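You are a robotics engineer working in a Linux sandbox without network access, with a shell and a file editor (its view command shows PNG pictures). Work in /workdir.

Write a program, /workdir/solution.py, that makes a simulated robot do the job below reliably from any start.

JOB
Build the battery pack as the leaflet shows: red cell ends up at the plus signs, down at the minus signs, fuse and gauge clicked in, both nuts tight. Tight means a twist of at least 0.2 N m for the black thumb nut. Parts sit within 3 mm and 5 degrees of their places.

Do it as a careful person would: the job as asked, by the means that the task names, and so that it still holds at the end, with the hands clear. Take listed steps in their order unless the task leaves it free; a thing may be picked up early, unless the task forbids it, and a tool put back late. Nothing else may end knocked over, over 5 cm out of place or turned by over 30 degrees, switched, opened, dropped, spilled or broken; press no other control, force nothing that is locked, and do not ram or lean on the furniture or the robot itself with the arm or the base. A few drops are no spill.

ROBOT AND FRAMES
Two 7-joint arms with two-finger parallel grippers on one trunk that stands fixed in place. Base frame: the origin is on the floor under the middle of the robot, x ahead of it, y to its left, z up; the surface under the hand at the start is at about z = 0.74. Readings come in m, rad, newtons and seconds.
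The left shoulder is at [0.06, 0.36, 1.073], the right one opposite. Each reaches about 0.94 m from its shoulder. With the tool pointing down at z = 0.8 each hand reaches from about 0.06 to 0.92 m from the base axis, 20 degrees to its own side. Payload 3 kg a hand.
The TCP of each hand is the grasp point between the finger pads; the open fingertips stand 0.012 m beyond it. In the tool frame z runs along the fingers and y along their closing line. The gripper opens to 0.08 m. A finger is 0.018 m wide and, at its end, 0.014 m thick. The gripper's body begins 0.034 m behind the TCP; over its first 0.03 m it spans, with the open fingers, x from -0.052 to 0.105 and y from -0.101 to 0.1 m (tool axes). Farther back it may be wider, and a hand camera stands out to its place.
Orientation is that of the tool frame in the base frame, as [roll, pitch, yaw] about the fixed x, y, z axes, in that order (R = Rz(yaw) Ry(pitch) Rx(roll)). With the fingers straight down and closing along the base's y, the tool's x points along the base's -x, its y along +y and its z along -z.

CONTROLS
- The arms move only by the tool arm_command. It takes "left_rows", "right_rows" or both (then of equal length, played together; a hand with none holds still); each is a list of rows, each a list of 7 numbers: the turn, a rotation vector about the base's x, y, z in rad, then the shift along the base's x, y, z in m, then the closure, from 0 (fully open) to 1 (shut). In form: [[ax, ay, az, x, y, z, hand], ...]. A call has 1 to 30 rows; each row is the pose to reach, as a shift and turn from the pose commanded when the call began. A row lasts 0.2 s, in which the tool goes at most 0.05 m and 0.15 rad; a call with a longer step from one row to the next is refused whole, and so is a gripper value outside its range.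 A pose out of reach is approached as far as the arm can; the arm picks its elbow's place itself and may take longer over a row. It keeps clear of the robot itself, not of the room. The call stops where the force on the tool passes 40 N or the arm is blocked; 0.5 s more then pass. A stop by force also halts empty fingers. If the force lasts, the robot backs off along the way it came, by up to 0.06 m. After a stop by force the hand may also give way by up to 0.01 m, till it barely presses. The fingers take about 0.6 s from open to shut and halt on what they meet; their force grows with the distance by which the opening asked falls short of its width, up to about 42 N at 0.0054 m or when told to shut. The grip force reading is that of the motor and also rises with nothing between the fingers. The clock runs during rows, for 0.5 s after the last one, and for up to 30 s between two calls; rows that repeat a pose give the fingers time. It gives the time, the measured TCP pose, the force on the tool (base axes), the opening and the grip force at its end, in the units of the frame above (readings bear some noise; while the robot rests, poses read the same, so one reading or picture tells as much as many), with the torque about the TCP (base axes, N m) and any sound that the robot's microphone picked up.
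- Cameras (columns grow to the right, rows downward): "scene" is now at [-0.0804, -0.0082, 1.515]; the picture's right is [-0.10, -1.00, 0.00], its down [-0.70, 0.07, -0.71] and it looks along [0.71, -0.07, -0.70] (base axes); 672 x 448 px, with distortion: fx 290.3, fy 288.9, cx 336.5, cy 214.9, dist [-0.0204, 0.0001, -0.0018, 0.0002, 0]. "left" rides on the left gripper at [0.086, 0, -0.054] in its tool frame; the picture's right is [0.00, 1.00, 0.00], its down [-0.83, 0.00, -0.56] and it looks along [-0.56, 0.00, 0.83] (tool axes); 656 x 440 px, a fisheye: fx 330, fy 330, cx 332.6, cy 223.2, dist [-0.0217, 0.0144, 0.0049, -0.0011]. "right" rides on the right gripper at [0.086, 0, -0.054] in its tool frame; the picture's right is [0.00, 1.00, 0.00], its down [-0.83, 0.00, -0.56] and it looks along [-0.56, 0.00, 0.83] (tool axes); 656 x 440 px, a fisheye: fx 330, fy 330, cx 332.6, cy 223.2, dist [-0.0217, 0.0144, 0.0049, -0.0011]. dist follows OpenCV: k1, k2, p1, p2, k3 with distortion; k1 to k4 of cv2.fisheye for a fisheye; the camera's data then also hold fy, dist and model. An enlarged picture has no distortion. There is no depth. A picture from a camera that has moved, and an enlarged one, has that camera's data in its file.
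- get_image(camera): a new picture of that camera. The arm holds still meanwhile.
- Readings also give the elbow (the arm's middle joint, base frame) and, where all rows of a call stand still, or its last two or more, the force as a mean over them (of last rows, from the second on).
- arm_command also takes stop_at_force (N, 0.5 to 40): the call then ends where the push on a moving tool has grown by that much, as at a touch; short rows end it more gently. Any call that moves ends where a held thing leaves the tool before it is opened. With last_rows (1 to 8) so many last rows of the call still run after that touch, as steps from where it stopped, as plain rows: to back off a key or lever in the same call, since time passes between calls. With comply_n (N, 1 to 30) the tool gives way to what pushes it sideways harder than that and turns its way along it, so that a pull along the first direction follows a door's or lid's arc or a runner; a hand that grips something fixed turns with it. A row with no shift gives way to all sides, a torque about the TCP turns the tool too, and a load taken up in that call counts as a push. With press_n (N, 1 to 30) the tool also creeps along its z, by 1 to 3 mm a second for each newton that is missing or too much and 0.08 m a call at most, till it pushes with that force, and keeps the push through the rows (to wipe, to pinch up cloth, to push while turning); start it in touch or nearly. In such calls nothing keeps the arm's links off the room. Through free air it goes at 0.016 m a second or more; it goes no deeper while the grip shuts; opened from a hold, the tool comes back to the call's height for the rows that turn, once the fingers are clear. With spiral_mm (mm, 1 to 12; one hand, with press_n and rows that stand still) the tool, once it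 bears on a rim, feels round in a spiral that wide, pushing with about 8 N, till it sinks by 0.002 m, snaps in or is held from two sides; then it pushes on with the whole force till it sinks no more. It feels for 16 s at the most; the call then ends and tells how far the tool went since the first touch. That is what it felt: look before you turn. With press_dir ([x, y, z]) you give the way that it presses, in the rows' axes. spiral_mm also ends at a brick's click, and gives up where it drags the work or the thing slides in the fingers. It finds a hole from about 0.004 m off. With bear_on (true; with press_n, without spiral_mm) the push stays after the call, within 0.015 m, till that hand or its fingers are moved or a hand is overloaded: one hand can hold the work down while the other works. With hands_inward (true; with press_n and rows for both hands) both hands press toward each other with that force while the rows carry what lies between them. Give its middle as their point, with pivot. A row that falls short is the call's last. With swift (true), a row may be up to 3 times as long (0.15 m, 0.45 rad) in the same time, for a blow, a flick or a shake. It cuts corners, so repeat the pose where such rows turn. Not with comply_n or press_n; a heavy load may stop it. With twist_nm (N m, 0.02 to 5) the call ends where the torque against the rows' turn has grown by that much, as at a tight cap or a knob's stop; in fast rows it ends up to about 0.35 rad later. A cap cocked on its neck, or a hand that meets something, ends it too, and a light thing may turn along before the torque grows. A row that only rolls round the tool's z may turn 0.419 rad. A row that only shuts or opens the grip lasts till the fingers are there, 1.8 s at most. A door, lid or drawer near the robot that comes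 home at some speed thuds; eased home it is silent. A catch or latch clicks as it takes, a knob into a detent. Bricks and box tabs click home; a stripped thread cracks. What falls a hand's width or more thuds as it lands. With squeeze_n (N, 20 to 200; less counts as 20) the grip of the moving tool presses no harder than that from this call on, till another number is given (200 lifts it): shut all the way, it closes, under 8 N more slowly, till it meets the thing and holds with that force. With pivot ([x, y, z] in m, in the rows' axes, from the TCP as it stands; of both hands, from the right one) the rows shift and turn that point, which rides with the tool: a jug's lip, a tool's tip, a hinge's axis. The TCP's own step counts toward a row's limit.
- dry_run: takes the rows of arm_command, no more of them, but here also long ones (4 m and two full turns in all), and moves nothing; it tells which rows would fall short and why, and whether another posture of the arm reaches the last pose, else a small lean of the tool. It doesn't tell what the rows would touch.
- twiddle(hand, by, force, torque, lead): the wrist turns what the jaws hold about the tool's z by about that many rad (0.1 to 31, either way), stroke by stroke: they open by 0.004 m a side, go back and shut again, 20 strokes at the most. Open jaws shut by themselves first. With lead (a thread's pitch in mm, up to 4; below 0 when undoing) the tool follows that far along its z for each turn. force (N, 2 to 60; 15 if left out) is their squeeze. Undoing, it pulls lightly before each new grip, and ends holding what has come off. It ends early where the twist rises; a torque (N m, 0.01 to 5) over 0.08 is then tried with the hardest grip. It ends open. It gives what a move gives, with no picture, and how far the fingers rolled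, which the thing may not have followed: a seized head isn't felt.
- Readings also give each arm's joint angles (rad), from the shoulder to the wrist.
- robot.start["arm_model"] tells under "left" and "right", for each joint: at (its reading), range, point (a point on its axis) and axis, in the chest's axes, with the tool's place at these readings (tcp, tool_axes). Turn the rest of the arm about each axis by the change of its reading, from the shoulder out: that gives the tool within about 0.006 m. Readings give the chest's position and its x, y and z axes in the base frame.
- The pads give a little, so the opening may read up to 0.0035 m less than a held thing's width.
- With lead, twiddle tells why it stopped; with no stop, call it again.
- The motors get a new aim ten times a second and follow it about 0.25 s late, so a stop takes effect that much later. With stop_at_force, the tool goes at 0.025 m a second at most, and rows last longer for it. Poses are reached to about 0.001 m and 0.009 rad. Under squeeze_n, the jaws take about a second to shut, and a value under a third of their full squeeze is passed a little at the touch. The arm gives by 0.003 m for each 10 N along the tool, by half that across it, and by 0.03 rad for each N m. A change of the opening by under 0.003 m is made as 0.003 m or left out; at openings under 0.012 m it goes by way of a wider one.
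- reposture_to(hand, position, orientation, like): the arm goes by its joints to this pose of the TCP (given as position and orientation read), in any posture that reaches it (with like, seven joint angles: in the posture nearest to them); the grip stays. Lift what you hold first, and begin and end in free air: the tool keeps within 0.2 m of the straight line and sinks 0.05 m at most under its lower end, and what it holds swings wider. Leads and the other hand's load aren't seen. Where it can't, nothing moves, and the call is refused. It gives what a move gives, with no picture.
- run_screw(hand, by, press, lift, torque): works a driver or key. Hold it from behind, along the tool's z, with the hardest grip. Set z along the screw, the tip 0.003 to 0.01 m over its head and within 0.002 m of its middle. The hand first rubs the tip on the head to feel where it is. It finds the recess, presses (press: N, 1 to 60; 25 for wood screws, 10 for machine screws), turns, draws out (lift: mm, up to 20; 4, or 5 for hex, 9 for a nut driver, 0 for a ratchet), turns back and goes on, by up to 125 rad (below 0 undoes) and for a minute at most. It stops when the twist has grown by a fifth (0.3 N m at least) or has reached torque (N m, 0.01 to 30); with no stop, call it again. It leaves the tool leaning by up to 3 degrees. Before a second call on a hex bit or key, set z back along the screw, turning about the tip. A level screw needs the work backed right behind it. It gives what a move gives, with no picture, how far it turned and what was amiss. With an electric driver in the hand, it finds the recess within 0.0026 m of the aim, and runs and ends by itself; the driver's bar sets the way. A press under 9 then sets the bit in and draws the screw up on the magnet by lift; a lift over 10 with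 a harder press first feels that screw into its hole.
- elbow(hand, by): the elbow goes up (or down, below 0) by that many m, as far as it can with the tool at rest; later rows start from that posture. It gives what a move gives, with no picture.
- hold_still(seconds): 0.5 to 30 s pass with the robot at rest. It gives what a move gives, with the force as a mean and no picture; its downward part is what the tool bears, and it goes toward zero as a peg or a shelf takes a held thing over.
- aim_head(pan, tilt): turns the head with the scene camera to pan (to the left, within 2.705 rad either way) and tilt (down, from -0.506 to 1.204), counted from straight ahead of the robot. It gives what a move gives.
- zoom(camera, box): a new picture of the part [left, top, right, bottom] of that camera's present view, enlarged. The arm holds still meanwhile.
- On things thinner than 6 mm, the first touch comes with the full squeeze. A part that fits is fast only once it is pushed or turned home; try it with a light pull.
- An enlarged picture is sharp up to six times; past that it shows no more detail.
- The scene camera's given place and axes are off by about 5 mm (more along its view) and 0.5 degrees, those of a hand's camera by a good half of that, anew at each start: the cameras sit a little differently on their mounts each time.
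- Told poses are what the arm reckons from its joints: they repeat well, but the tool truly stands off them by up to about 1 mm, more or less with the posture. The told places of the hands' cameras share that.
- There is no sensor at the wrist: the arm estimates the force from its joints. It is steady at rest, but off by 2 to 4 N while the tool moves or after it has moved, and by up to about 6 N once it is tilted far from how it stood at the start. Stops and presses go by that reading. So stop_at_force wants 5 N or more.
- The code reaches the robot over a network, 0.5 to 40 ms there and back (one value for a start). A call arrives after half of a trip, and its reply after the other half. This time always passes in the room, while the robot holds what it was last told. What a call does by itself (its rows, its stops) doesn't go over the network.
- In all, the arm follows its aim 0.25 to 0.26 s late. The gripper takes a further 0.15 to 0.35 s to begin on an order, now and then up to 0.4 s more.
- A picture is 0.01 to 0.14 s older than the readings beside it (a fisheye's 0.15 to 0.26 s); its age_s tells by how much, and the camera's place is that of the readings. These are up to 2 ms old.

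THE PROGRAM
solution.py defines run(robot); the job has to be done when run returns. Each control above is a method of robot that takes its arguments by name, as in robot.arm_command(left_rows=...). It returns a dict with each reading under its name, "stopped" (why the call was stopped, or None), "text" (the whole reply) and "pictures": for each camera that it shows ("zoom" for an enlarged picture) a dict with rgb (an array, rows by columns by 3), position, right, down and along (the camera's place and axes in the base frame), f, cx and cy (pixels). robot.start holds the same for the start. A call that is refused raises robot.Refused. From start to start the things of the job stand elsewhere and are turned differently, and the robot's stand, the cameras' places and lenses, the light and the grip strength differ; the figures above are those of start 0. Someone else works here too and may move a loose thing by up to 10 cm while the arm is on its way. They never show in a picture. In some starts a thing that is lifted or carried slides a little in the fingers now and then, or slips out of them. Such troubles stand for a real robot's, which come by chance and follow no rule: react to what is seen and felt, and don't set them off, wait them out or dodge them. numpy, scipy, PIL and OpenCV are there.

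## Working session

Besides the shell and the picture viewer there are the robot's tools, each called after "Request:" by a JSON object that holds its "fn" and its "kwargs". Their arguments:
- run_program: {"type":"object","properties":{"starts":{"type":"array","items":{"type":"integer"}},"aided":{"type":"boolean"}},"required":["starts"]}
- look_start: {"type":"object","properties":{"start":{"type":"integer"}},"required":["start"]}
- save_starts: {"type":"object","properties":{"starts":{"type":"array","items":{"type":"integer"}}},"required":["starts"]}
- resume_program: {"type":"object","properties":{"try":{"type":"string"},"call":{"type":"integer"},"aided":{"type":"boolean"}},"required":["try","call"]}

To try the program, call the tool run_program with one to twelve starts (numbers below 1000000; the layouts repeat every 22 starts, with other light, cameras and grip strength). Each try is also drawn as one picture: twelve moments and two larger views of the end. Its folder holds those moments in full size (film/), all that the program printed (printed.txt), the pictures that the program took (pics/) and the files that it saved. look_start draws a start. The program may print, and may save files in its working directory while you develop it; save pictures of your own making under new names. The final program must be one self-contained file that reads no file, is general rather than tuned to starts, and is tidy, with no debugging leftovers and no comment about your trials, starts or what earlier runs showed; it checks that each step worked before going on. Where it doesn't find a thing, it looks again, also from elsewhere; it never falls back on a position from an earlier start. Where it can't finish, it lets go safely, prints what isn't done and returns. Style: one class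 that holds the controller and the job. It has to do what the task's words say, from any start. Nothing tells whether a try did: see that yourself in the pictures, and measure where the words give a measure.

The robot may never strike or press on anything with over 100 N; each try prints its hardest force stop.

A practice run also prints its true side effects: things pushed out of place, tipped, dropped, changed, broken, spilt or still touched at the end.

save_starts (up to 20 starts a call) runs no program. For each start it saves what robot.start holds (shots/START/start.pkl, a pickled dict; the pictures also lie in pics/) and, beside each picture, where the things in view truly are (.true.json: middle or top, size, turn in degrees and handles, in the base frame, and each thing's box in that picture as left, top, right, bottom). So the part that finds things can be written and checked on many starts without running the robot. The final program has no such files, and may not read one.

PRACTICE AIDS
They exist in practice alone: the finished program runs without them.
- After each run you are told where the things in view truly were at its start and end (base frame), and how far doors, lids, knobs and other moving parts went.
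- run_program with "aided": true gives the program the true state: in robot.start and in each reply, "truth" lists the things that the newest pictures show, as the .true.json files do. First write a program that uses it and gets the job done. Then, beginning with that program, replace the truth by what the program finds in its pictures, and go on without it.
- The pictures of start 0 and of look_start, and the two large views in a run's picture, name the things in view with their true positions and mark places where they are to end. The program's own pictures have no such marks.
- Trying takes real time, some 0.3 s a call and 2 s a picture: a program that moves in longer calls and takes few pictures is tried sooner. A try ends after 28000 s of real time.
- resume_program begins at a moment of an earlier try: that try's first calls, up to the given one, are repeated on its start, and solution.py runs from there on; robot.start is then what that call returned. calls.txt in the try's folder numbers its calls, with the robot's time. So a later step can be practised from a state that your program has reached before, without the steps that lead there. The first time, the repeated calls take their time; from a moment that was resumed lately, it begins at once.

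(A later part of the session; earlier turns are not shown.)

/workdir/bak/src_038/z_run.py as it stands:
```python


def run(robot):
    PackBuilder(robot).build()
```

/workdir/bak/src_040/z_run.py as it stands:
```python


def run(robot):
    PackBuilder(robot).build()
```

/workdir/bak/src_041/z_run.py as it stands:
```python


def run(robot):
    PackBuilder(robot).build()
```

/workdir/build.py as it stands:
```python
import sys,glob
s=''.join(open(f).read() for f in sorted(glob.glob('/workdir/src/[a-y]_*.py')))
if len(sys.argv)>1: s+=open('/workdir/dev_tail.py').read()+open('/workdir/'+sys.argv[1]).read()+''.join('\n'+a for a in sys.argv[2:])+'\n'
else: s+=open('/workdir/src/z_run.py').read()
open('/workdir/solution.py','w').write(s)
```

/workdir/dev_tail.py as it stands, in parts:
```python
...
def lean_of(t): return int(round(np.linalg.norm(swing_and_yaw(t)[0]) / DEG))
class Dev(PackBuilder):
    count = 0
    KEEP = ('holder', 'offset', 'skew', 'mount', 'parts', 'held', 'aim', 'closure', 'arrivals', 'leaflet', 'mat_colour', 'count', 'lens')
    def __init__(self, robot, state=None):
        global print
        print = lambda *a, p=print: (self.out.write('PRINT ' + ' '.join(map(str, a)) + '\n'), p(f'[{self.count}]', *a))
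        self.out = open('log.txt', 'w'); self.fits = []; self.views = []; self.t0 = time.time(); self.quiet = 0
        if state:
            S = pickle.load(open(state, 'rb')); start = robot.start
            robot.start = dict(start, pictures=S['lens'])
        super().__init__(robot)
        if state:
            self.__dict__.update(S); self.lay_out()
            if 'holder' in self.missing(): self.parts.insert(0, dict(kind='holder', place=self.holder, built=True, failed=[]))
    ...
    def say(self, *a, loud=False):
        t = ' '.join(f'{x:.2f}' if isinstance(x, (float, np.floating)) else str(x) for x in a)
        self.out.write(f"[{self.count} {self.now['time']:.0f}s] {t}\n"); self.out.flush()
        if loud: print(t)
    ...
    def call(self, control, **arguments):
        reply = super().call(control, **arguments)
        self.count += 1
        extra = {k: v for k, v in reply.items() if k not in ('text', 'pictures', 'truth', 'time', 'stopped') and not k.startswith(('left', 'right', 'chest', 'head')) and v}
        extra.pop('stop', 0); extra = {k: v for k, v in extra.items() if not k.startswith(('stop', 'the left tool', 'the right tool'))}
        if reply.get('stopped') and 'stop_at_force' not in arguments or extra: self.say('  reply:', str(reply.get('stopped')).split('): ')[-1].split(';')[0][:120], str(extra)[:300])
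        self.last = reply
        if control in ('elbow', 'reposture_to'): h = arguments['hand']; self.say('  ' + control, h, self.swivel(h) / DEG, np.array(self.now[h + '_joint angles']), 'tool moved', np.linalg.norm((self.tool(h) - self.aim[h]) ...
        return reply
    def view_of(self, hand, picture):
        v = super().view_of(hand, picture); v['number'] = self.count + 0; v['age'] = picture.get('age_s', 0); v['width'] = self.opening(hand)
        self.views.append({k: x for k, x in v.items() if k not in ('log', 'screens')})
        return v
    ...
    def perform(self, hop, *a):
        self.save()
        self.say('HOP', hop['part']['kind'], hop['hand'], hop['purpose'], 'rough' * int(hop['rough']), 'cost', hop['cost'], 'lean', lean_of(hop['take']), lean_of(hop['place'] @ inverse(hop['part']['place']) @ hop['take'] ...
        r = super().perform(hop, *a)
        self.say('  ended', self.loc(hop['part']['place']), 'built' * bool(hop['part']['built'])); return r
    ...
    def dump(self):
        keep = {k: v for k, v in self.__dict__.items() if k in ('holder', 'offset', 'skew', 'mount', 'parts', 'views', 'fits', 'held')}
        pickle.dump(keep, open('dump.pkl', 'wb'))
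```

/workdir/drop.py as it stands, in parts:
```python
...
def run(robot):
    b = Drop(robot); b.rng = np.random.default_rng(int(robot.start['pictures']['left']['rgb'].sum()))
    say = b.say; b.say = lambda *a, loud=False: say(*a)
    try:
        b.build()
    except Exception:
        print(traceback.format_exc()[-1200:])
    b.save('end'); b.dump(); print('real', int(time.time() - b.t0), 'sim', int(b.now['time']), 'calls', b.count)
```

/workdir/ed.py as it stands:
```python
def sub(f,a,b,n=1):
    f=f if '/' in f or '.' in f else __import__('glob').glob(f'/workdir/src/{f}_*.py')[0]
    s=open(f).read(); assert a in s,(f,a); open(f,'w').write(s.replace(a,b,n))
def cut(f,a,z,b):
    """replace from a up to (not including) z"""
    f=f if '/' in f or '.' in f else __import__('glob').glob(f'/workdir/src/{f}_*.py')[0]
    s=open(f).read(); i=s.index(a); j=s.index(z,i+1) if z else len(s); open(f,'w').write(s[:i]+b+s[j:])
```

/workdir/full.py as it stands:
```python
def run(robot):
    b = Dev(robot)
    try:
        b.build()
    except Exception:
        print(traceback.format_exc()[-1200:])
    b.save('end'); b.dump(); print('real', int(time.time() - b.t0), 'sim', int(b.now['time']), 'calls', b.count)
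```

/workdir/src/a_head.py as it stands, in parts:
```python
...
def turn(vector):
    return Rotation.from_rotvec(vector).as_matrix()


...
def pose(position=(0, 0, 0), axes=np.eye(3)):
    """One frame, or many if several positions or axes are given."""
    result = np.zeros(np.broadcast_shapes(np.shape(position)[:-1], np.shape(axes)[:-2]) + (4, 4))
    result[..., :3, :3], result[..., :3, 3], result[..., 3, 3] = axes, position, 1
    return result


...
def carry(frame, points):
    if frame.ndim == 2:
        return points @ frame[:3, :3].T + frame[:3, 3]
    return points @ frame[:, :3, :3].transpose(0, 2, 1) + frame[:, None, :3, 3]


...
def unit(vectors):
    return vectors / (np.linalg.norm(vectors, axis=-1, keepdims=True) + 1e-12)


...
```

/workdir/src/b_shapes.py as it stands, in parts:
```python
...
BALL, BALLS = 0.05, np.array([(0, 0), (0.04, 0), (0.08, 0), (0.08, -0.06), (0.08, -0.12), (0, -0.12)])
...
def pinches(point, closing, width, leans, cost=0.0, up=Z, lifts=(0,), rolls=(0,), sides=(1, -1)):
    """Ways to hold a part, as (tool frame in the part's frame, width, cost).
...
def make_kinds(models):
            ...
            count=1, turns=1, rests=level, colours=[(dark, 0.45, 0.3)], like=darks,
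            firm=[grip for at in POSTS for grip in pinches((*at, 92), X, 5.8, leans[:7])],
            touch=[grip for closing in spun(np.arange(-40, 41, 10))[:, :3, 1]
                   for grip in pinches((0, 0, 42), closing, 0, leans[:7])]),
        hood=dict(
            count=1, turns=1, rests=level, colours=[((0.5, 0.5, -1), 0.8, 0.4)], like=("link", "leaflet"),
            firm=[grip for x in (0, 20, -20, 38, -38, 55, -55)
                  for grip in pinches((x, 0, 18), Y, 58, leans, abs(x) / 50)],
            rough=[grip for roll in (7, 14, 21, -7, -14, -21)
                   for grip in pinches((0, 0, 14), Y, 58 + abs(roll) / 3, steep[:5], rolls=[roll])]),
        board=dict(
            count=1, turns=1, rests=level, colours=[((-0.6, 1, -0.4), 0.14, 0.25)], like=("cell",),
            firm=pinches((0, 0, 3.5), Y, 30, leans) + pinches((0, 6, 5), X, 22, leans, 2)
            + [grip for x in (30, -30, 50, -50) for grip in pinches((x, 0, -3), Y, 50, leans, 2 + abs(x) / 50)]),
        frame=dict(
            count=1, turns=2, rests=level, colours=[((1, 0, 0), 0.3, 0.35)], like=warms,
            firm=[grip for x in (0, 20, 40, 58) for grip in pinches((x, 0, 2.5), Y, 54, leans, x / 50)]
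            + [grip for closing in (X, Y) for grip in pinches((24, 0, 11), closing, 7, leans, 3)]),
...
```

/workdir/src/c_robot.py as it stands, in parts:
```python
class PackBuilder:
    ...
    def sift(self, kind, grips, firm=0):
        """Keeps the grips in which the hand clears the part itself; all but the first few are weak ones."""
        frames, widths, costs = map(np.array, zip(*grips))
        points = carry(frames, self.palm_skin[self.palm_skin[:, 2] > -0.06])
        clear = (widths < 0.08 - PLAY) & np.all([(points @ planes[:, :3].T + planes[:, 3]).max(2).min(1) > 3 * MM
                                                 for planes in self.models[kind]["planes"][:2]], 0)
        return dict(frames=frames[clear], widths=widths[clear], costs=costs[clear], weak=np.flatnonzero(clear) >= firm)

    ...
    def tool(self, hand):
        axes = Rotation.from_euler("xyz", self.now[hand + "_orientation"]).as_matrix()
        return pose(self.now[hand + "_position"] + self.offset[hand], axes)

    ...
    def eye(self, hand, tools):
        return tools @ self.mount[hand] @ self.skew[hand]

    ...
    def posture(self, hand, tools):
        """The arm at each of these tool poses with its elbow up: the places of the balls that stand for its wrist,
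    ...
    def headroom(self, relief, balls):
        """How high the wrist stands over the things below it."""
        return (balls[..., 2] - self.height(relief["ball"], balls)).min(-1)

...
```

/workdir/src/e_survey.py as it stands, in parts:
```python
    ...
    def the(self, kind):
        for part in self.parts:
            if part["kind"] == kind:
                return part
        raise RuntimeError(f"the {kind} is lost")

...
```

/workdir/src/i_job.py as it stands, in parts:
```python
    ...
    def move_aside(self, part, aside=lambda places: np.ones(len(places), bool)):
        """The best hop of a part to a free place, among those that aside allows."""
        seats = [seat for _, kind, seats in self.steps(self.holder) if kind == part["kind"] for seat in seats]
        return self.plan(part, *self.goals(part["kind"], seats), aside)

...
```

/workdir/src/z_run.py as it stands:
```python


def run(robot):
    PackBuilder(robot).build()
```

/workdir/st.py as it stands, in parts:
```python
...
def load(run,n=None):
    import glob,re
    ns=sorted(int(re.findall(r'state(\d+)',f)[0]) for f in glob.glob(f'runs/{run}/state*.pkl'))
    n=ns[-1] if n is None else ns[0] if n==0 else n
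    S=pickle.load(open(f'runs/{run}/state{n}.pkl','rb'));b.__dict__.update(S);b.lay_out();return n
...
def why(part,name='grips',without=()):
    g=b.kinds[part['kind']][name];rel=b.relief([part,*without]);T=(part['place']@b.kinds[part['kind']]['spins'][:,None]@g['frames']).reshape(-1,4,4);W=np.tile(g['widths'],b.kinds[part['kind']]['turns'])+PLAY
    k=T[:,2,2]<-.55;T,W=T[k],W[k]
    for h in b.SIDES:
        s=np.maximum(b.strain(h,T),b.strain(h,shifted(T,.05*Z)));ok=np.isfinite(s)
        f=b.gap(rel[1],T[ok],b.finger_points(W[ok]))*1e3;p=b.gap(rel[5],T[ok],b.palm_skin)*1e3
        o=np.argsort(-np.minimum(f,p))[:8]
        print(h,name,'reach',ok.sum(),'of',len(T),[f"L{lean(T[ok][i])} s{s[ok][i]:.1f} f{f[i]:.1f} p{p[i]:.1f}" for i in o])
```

```bash
cd /workdir && cat > w1.py <<'E'
def run(robot):
    b = Dev(robot, '/workdir/runs/041_start44/state83.pkl'); say = b.say; b.say = lambda *a, loud=False: say(*a, loud='elbow' not in a[0])
    f = b.kinds['hood']; grips, rough = f['grips'], f['rough']
    for lean in (30, 14):
        f['grips'] = dict(grips, costs=grips['costs'] + 7)
        f['rough'] = b.sift('hood', pinches((-59, 0, 22), X, 30, [lean, -lean]))
        hop = b.move_aside(b.the('hood'))
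        if hop: b.perform(hop)
        else: print('no hop', lean)
    for roll in (21, 14):
        f['rough'] = b.sift('hood', [g for r in (roll, -roll) for g in pinches((0, 0, 3), Y, 58 + abs(r) / 3, [0], rolls=[r])])
        hop = b.move_aside(b.the('hood'))
        if hop: b.perform(hop)
        else: print('no hop', roll)
    b.dump()
E
python build.py w1.py
```

```text
(no output)
```

Request:
{"fn": "resume_program", "kwargs": {"try": "041_start44", "call": 83}}

```text
start 44: the program ran to its end; ended at 164 s after 20 calls; force stops 0; side effects: none; picture: runs/044_start44/film.png
truly, at the start (base frame, m): pack cell middle [0.616, 0.32, 0.78], turned -173.0 degrees; pack cell middle [0.65, 0.281, 0.78], turned -90.0 degrees; pack cell middle [0.65, 0.227, 0.78], turned -90.0 degrees; pack cell middle [0.627, 0.103, 0.78], turned -4.0 degrees; pack cell middle [0.712, 0.335, 0.78], turned -90.0 degrees; pack cell middle [0.754, 0.292, 0.78], turned -77.0 degrees; pack cell middle [0.737, 0.218, 0.78], turned 151.0 degrees; pack cell middle [0.712, 0.173, 0.78], turned -90.0 degrees; cell frame middle [0.836, 0.216, 0.758], turned 178.0 degrees; link plate middle [0.704, -0.047, 0.753], turned 2.0 degrees; link plate middle [0.882, 0.102, 0.753], turned -54.0 degrees; protection board middle [0.607, -0.315, 0.759], turned 58.0 degrees; pack hood middle [0.853, -0.362, 0.764], turned -92.0 degrees; pack fuse middle [0.705, -0.201, 0.751], turned -123.0 degrees; gauge module middle [0.705, -0.426, 0.746], turned 9.0 degrees; black thumb nut middle [0.766, -0.279, 0.756], turned 34.0 degrees
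truly, at the end (base frame, m): pack cell middle [0.616, 0.32, 0.78], turned -173.0 degrees; pack cell middle [0.65, 0.281, 0.78], turned -90.0 degrees; pack cell middle [0.65, 0.227, 0.78], turned -90.0 degrees; pack cell middle [0.627, 0.103, 0.78], turned -4.0 degrees; pack cell middle [0.712, 0.335, 0.78], turned -90.0 degrees; pack cell middle [0.754, 0.292, 0.78], turned -77.0 degrees; pack cell middle [0.737, 0.218, 0.78], turned 151.0 degrees; pack cell middle [0.712, 0.173, 0.78], turned -90.0 degrees; cell frame middle [0.836, 0.216, 0.758], turned 178.0 degrees; link plate middle [0.704, -0.047, 0.753], turned 2.0 degrees; link plate middle [0.882, 0.102, 0.753], turned -54.0 degrees; protection board middle [0.607, -0.315, 0.759], turned 58.0 degrees; pack hood middle [0.853, -0.362, 0.764], turned -92.0 degrees; pack fuse middle [0.705, -0.201, 0.751], turned -122.0 degrees; gauge module middle [0.705, -0.426, 0.746], turned 9.0 degrees; black thumb nut middle [0.766, -0.279, 0.756], turned 34.0 degrees
[83] STATE 83 
[83] HOP hood right stage rough cost 10.75 lean 30 30 from [363.3  79.    0. ] tilt 0.1 yaw -2.4 real 2
[86]     fit hood v 86 0.96 moved [-0.5  0.5 -0.8] [-0.1 -0.3  0.1]
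[86]     fit hood v 86 0.79 moved [ 0.1 -0.  -0.1] [-0.1  0.  -0.1]
[88]   lower STOP short 7.11 xy [ 0.  -0.4] F [-0.5  0.6  1.2]
[89]   lower STOP short 11.11 xy [-0.2 -0.4] F [0.5 0.9 0.8]
[90]   ended [362.8  78.5  -0.7] tilt 0.3 yaw -2.3 
[90] STATE 90 
[90] HOP hood right stage rough cost 10.73 lean 14 14 from [362.8  78.5  -0.7] tilt 0.3 yaw -2.3 real 10
[99]     fit hood v 99 0.95 moved [-0.3  0.3 -0. ] [-0.2  0.3 -0.1]
[99]     fit hood v 99 0.74 moved [-0.  0. -0.] [-0.  0.  0.]
[101]   lower STOP short 6.53 xy [ 0.1 -0.6] F [ 0.  -0.3  3. ]
[102]   lower STOP short 10.43 xy [ 0.1 -0.6] F [ 0.  -0.6  3.1]
[103]   ended [362.6  78.1  -0.7] tilt 0.2 yaw -2.4 
[103] no hop 21
[103] no hop 14
```

```bash
cd /workdir && cat > w3.py <<'E'
exec(open('st.py').read())
load('041_start44',83);p=b.the('hood');f=b.kinds['hood']
for roll in(7,14,21):
  for lev in (3,6,9):
    G=[g for r in (roll, -roll) for g in pinches((0, 0, lev), Y, 58 + abs(r) / 3, [0], rolls=[r])]
    f['rough']=b.sift('hood',G);print(roll,lev,len(G),len(f['rough']['costs']),G[0][0][:3,3]*1e3,G[0][1])
    if len(f['rough']['costs']): why(p,'rough')
E
OMP_NUM_THREADS=1 python w3.py; cat v/w6_0.txt v/w6_1.txt
```

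```text
7 3 4 4 [ 0.    0.37 18.83] 0.060333333333333336
a0 21 s 16 linR37/37~>s(7.3) hooR7/7~>s(3.9)
a1 22 s 16 linR12/12~>s(3.3)
a2 16 s 13 
a3 16 s 14 
a4 21 s 14 linR12/12~>s(4.1)
a5 24 s 16 
a6 18 s 14 
a7 21 s 15 linR8/8~>s(5.5)
a8 21 s 17 linR24/24~>s(6.4)
b0 19 s 15 linL24/24~>s(3.9)
b1 33 s 19 holL0/0>s(3.0) holL0/0(0.0)
b2 18 s 15 
b3 20 s 15 
b4 29 s 18 holR7/7>s(3.1) holR7/7(0.1)
b5 25 s 18 holL0/0>s(3.0) holL0/0(0.0)
b6 20 s 16 
b7 27 s 17 holL0/0>s(3.0) linR42/42~>s(4.4) holL0/0(0.0)Traceback (most recent call last):
  File "/workdir/w3.py", line 7, in <module>
    if len(f['rough']['costs']): why(p,'rough')
                                 ~~~^^^^^^^^^^^
  File "<string>", line 17, in why
TypeError: PackBuilder.strain() missing 1 required positional argument: 'relief'
```

```bash
cd /workdir && sed -i 's/b.strain(h,T),b.strain(h,shifted(T,.05\*Z))/b.strain(h,T,rel),b.strain(h,shifted(T,.05*Z),rel)/' st.py && OMP_NUM_THREADS=1 python w3.py
```

```text
7 3 4 4 [ 0.    0.37 18.83] 0.060333333333333336
left rough reach 0 of 4 []
right rough reach 2 of 4 ['L7 s0.0 f1.1 p42.6', 'L7 s0.3 f1.1 p42.6']
7 6 4 4 [ 0.    0.37 21.83] 0.060333333333333336
left rough reach 0 of 4 []
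right rough reach 2 of 4 ['L7 s0.0 f4.1 p45.6', 'L7 s0.3 f4.1 p45.6']
7 9 4 4 [ 0.    0.37 24.83] 0.060333333333333336
left rough reach 0 of 4 []
right rough reach 2 of 4 ['L7 s0.0 f7.1 p48.6', 'L7 s0.3 f7.1 p48.6']
14 3 4 4 [ 0.    0.73 22.71] 0.06266666666666666
left rough reach 0 of 4 []
right rough reach 2 of 4 ['L14 s0.0 f-0.8 p34.9', 'L14 s0.4 f-0.8 p34.9']
14 6 4 4 [ 0.    0.73 25.71] 0.06266666666666666
left rough reach 0 of 4 []
right rough reach 2 of 4 ['L14 s0.0 f2.2 p37.9', 'L14 s0.4 f2.2 p37.9']
14 9 4 4 [ 0.    0.73 28.71] 0.06266666666666666
left rough reach 0 of 4 []
right rough reach 2 of 4 ['L14 s0.0 f5.2 p40.9', 'L14 s0.4 f5.2 p40.9']
21 3 4 4 [ 0.    1.08 26.57] 0.065
left rough reach 0 of 4 []
right rough reach 2 of 4 ['L21 s0.0 f-2.7 p27.0', 'L21 s0.4 f-2.7 p27.0']
21 6 4 4 [ 0.    1.08 29.57] 0.065
left rough reach 0 of 4 []
right rough reach 2 of 4 ['L21 s0.0 f0.3 p30.0', 'L21 s0.4 f0.3 p30.0']
21 9 4 4 [ 0.    1.08 32.57] 0.065
left rough reach 0 of 4 []
right rough reach 2 of 4 ['L21 s0.0 f3.3 p33.0', 'L21 s0.4 f3.3 p33.0']
```

```bash
cd /workdir && cat > w1.py <<'E'
def run(robot):
    b = Dev(robot, '/workdir/runs/041_start44/state83.pkl'); say = b.say; b.say = lambda *a, loud=False: say(*a, loud='elbow' not in a[0])
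    f = b.kinds['hood']; grips, rough = f['grips'], f['rough']
    f['grips'] = dict(grips, costs=grips['costs'] + 7)
    for roll in (17, 12, 6):
        f['rough'] = b.sift('hood', [g for r in (roll, -roll) for g in pinches((0, 0, 3 + roll / 4), Y, 58 + abs(r) / 3, [0], rolls=[r])])
        hop = b.move_aside(b.the('hood'))
        if hop: b.perform(hop)
        else: print('no hop', roll)
    b.dump()
E
python build.py w1.py
```

```text
(no output)
```

Request:
{"fn": "resume_program", "kwargs": {"try": "041_start44", "call": 83}}

```text
start 44: the program ran to its end; ended at 196 s after 47 calls; force stops 0; side effects: none; picture: runs/045_start44/film.png
truly, at the start (base frame, m): pack cell middle [0.616, 0.32, 0.78], turned -173.0 degrees; pack cell middle [0.65, 0.281, 0.78], turned -90.0 degrees; pack cell middle [0.65, 0.227, 0.78], turned -90.0 degrees; pack cell middle [0.627, 0.103, 0.78], turned -4.0 degrees; pack cell middle [0.712, 0.335, 0.78], turned -90.0 degrees; pack cell middle [0.754, 0.292, 0.78], turned -77.0 degrees; pack cell middle [0.737, 0.218, 0.78], turned 151.0 degrees; pack cell middle [0.712, 0.173, 0.78], turned -90.0 degrees; cell frame middle [0.836, 0.216, 0.758], turned 178.0 degrees; link plate middle [0.704, -0.047, 0.753], turned 2.0 degrees; link plate middle [0.882, 0.102, 0.753], turned -54.0 degrees; protection board middle [0.607, -0.315, 0.759], turned 58.0 degrees; pack hood middle [0.853, -0.362, 0.764], turned -92.0 degrees; pack fuse middle [0.705, -0.201, 0.751], turned -123.0 degrees; gauge module middle [0.705, -0.426, 0.746], turned 9.0 degrees; black thumb nut middle [0.766, -0.279, 0.756], turned 34.0 degrees
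truly, at the end (base frame, m): pack cell middle [0.616, 0.32, 0.78], turned -173.0 degrees; pack cell middle [0.65, 0.281, 0.78], turned -90.0 degrees; pack cell middle [0.65, 0.227, 0.78], turned -90.0 degrees; pack cell middle [0.627, 0.103, 0.78], turned -4.0 degrees; pack cell middle [0.712, 0.335, 0.78], turned -90.0 degrees; pack cell middle [0.754, 0.292, 0.78], turned -77.0 degrees; pack cell middle [0.737, 0.218, 0.78], turned 151.0 degrees; pack cell middle [0.712, 0.173, 0.78], turned -90.0 degrees; cell frame middle [0.836, 0.216, 0.758], turned 178.0 degrees; link plate middle [0.704, -0.047, 0.753], turned 2.0 degrees; link plate middle [0.882, 0.102, 0.753], turned -54.0 degrees; protection board middle [0.607, -0.315, 0.759], turned 58.0 degrees; pack hood middle [0.825, -0.19, 0.764], turned -119.0 degrees; pack fuse middle [0.705, -0.201, 0.751], turned -122.0 degrees; gauge module middle [0.705, -0.426, 0.746], turned 9.0 degrees; black thumb nut middle [0.766, -0.279, 0.756], turned 34.0 degrees
[83] STATE 83 
[83] HOP hood right stage rough cost 14.66 lean 17 17 from [363.3  79.    0. ] tilt 0.1 yaw -2.4 real 2
[89]     fit hood v 89 0.98 moved [-0.3  0.7 -0.9] [-0.1 -0.   0.1]
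[89]     fit hood v 89 0.69 moved [-0. -0.  0.] [-0.   0.1  0. ]
[91]   lower  short 0.13 xy [-0.1 -0.1] F [0.1 0.3 3.2]
[92]   lower  short 0.03 xy [-0.4  0.1] F [ 0.8 -0.1  2.3]
[93]   jaws 0.00 -> 61.20
[97]   grip hood v 97 best 0.92 n 1 moved [-0.1 -2.2  0.7] [-0.3 -0.  -0.1]
[99]   lower STOP short 3.63 xy [-0.1  0.1] F [0.2 0.2 1.7]
[100]   jaws 71.67 -> 71.30
[102]   locate v 102 0.98 [190.3  51.6  -0.9] tilt 0.1 yaw -0.1 off 1.91
[102]   ended [190.3  51.7   0.1] tilt 0.1 yaw -0.1 
[102] STATE 102 
[102] HOP hood right stage rough cost 12.40 lean 12 12 from [190.3  51.7   0.1] tilt 0.1 yaw -0.1 real 22
[104]     fit hood v 104 0.96 moved [ 0.2 -0.  -0.8] [-0.1  0.   0. ]
[104]     fit hood v 104 0.68 moved [-0. -0.  0.] [-0.   0.1  0. ]
[106]   lower  short -0.68 xy [-0.1 -0.3] F [-0.2  1.1  1.3]
[107]   lower  short 0.52 xy [ 0.3 -0.2] F [-0.4  0.3  0.9]
[108]   jaws 0.00 -> 60.70
[110]   grip hood v 110 best 0.91 n 1 moved [ 0.2 -0.9  0.2] [-0.3 -0.4  0.1]
[112]   lower STOP short 2.03 xy [ 0.3 -0.1] F [ 1.  -0.7  1.6]
[113]   jaws 70.00 -> 69.70
[115]   locate v 115 0.92 [190.5  51.5  -0.5] tilt 0.1 yaw -0.2 off 1.65
[115]   ended [190.5  51.5   0.1] tilt 0.1 yaw -0.2 
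[115] STATE 115 
[115] HOP hood right stage rough cost 10.70 lean 6 6 from [190.5  51.5   0.1] tilt 0.1 yaw -0.2 real 38
[117]     fit hood v 117 0.97 moved [ 0.4  0.4 -0.1] [-0.1 -0.   0. ]
[117]     fit hood v 117 0.69 moved [-0.  0.  0.] [-0.   0.1 -0. ]
[119]   lower  short -0.11 xy [-0.1 -0.1] F [-0.1 -0.1  1. ]
[120]   lower  short 0.19 xy [ 0.1 -0.2] F [-0.1  0.6  0.9]
[121]   jaws 0.00 -> 59.20
[125]   grip hood v 125 best 0.87 n 1 moved [ 0.  -1.   0.9] [ 0.4 -0.1 -0. ]
[127]   lower STOP short 4.43 xy [ 0.1 -0.2] F [1.  0.2 2.1]
[128]   jaws 68.00 -> 68.00
[130]   locate v 130 0.96 [190.6  50.7  -0.8] tilt 0.0 yaw -29.5 off 1.22
[130]   ended [190.6  50.7   0.1] tilt 0.1 yaw -29.5
```

```bash
cd /workdir && python - <<'E'
from ed import *
sub('b','''            rough=[grip for roll in (7, 14, 21, -7, -14, -21)
                   for grip in pinches((0, 0, 14), Y, 58 + abs(roll) / 3, steep[:5], rolls=[roll])]),''','''            rough=[grip for roll in (6, 12, 17)
                   for grip in pinches((0, 0, 3 + roll / 4), Y, 58 + roll / 3, steep[:5], rolls=(roll, -roll))]),''')
E
sleep 420; cat v/w6_0.txt v/w6_1.txt
```

```text
a0 21 s 16 linR37/37~>s(7.3) hooR7/7~>s(3.9)
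a1 22 s 16 linR12/12~>s(3.3)
a2 16 s 13 
a3 16 s 14 
a4 21 s 14 linR12/12~>s(4.1)
a5 24 s 16 
a6 18 s 14 
a7 21 s 15 linR8/8~>s(5.5)
a8 21 s 17 linR24/24~>s(6.4)
a9 24 s 15 linR30/30~>s(5.3)
a10 18 s 15 
c0 23 s 19 FAIL link [[932.0, 52.0]] hooR21/21~>s(10.9)
c1 43 s 22 holR7/7>s(3.3) holR7/7(0.1) FAIL link [[908.0, -71.0]] hooR17/17~>s(5.7)
c2 15 s 17 
c3 14 s 18 hooR17/17~>s(5.8)
c4 16 s 17 FAIL link [[908.0, -66.0]]
c5 19 s 20 holL22/22>s(3.6) holL22/22(0.3)
c6 16 s 18 hooR17/17~>s(5.6)
c7 23 s 21 holR7/7>s(3.3) linR43/43~>s(6.0) holR7/7(0.1)
c8 24 s 17 FAIL link [[905.0, 70.0]] hooR14/14~>s(7.0) FAIL nut [[879.0, -445.0]]
c9 26 s 16 FAIL link [[925.0, 32.0]] FAIL gauge [[973.0, -298.0]]
c10 17 s 19 hooR33/33~>s(11.0)
b0 19 s 15 linL24/24~>s(3.9)
b1 33 s 19 holL0/0>s(3.0) holL0/0(0.0)
b2 18 s 15 
b3 20 s 15 
b4 29 s 18 holR7/7>s(3.1) holR7/7(0.1)
b5 25 s 18 holL0/0>s(3.0) holL0/0(0.0)
b6 20 s 16 
b7 27 s 17 holL0/0>s(3.0) linR42/42~>s(4.4) holL0/0(0.0)
b8 21 s 15 
b9 19 s 15 
b10 19 s 16 
d0 19 s 13 
d1 19 s 15 linL6/6~>s(4.5)
d2 18 s 13 
d3 19 s 14 
d4 18 s 14 linL6/6~>s(4.5)
d5 20 s 15 linR12/12~>s(3.8)
d6 19 s 14 
d7 16 s 13 
d8 21 s 14 
d9 19 s 14 
d10 19 s 14 
e0 17 s 14 linR18/18~>s(3.6)
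e1 18 s 15 linR6/6~>s(4.3)
e2 18 s 13 
e3 17 s 13 
e4 15 s 13 
e5 20 s 16 linR12/12~>s(3.6)
e6 19 s 15 
e7 18 s 14 
e8 18 s 14 
e9 17 s 14 
e10 16 s 14 
```

```bash
cd /workdir && python - <<'E'
from ed import *
sub('dev_tail.py','''        self.last = reply
''','''        self.last = reply
        for h in self.SIDES:
            if h + '_rows' in arguments and self.last_relief and self.holder is not None: self.wristlog(h)
''')
sub('dev_tail.py','''    def view_of(self, hand, picture):''','''    last_relief = None; least_room = (1, 0)
    def relief(self, *a, **k):
        r = super().relief(*a, **k)
        if sys._getframe(1).f_code.co_name == 'travel': self.last_relief = r
        return r
    def wristlog(self, h):
        M = self.arm_model[h]; T = np.eye(4); J = []
        for p, a, q0, q in zip(M['point'], M['axis'], M['at'], self.now[h + '_joint angles']):
            p, a = np.array(p), unit(np.array(a)); J.append((carry(T, p) + [0, 0, 1.0728], T[:3, :3] @ a)); R = turn(a * (q - q0)); T = T @ pose(p - R @ p, R)
        guess = self.posture(h, self.tool(h)[None])[0][0]; hinge = J[5][1] * np.sign(M['axis'][5][1]) * -self.SIDES[h]; fore = J[4][1] * np.sign(M['axis'][4][0])
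        balls = J[4][0] + BALLS @ np.array([hinge, fore]); real, told = self.headroom(self.last_relief, balls), self.headroom(self.last_relief, guess)
        self.least_room = min(self.least_room, (round(float(real), 3), self.count))
        if min(real, told) < 0.025: self.say('  wrist', h, 'room', real * 1e3, 'model', told * 1e3, 'lean', lean_of(self.tool(h)), 'ball off', (balls - guess)[2] * 1e3)
    def view_of(self, hand, picture):''')
sub('dev_tail.py','''        if state:
            S = pickle''','''        self.arm_model = robot.start.get('arm_model')
        if state:
            S = pickle''')
sub('dev_tail.py',"KEEP = ('holder',","KEEP = ('arm_model', 'holder',")
sub('dev_tail.py',"if h + '_rows' in arguments and self.last_relief","if h + '_rows' in arguments and self.arm_model and self.last_relief")
for f in('full.py','drop.py'): sub(f,"'calls', b.count)","'calls', b.count, 'room', b.least_room, 'offset', b.offset['left'] * 1e3)")
E
python -c "
import pickle
s=pickle.load(open('shots/0/start.pkl','rb'));print(s['arm_model']['left']['axis'])"; cp -r src bak/src_046; python build.py full.py
```

```text
[[0.0, 0.0, -1.0], [0.1891, 0.9819, 0.0], [-0.0402, 0.0078, -0.9992], [0.2785, 0.9604, -0.0038], [-0.7521, 0.2205, 0.6211], [0.2814, 0.9596, 0.0], [0.0005, -0.0002, 1.0]]
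```

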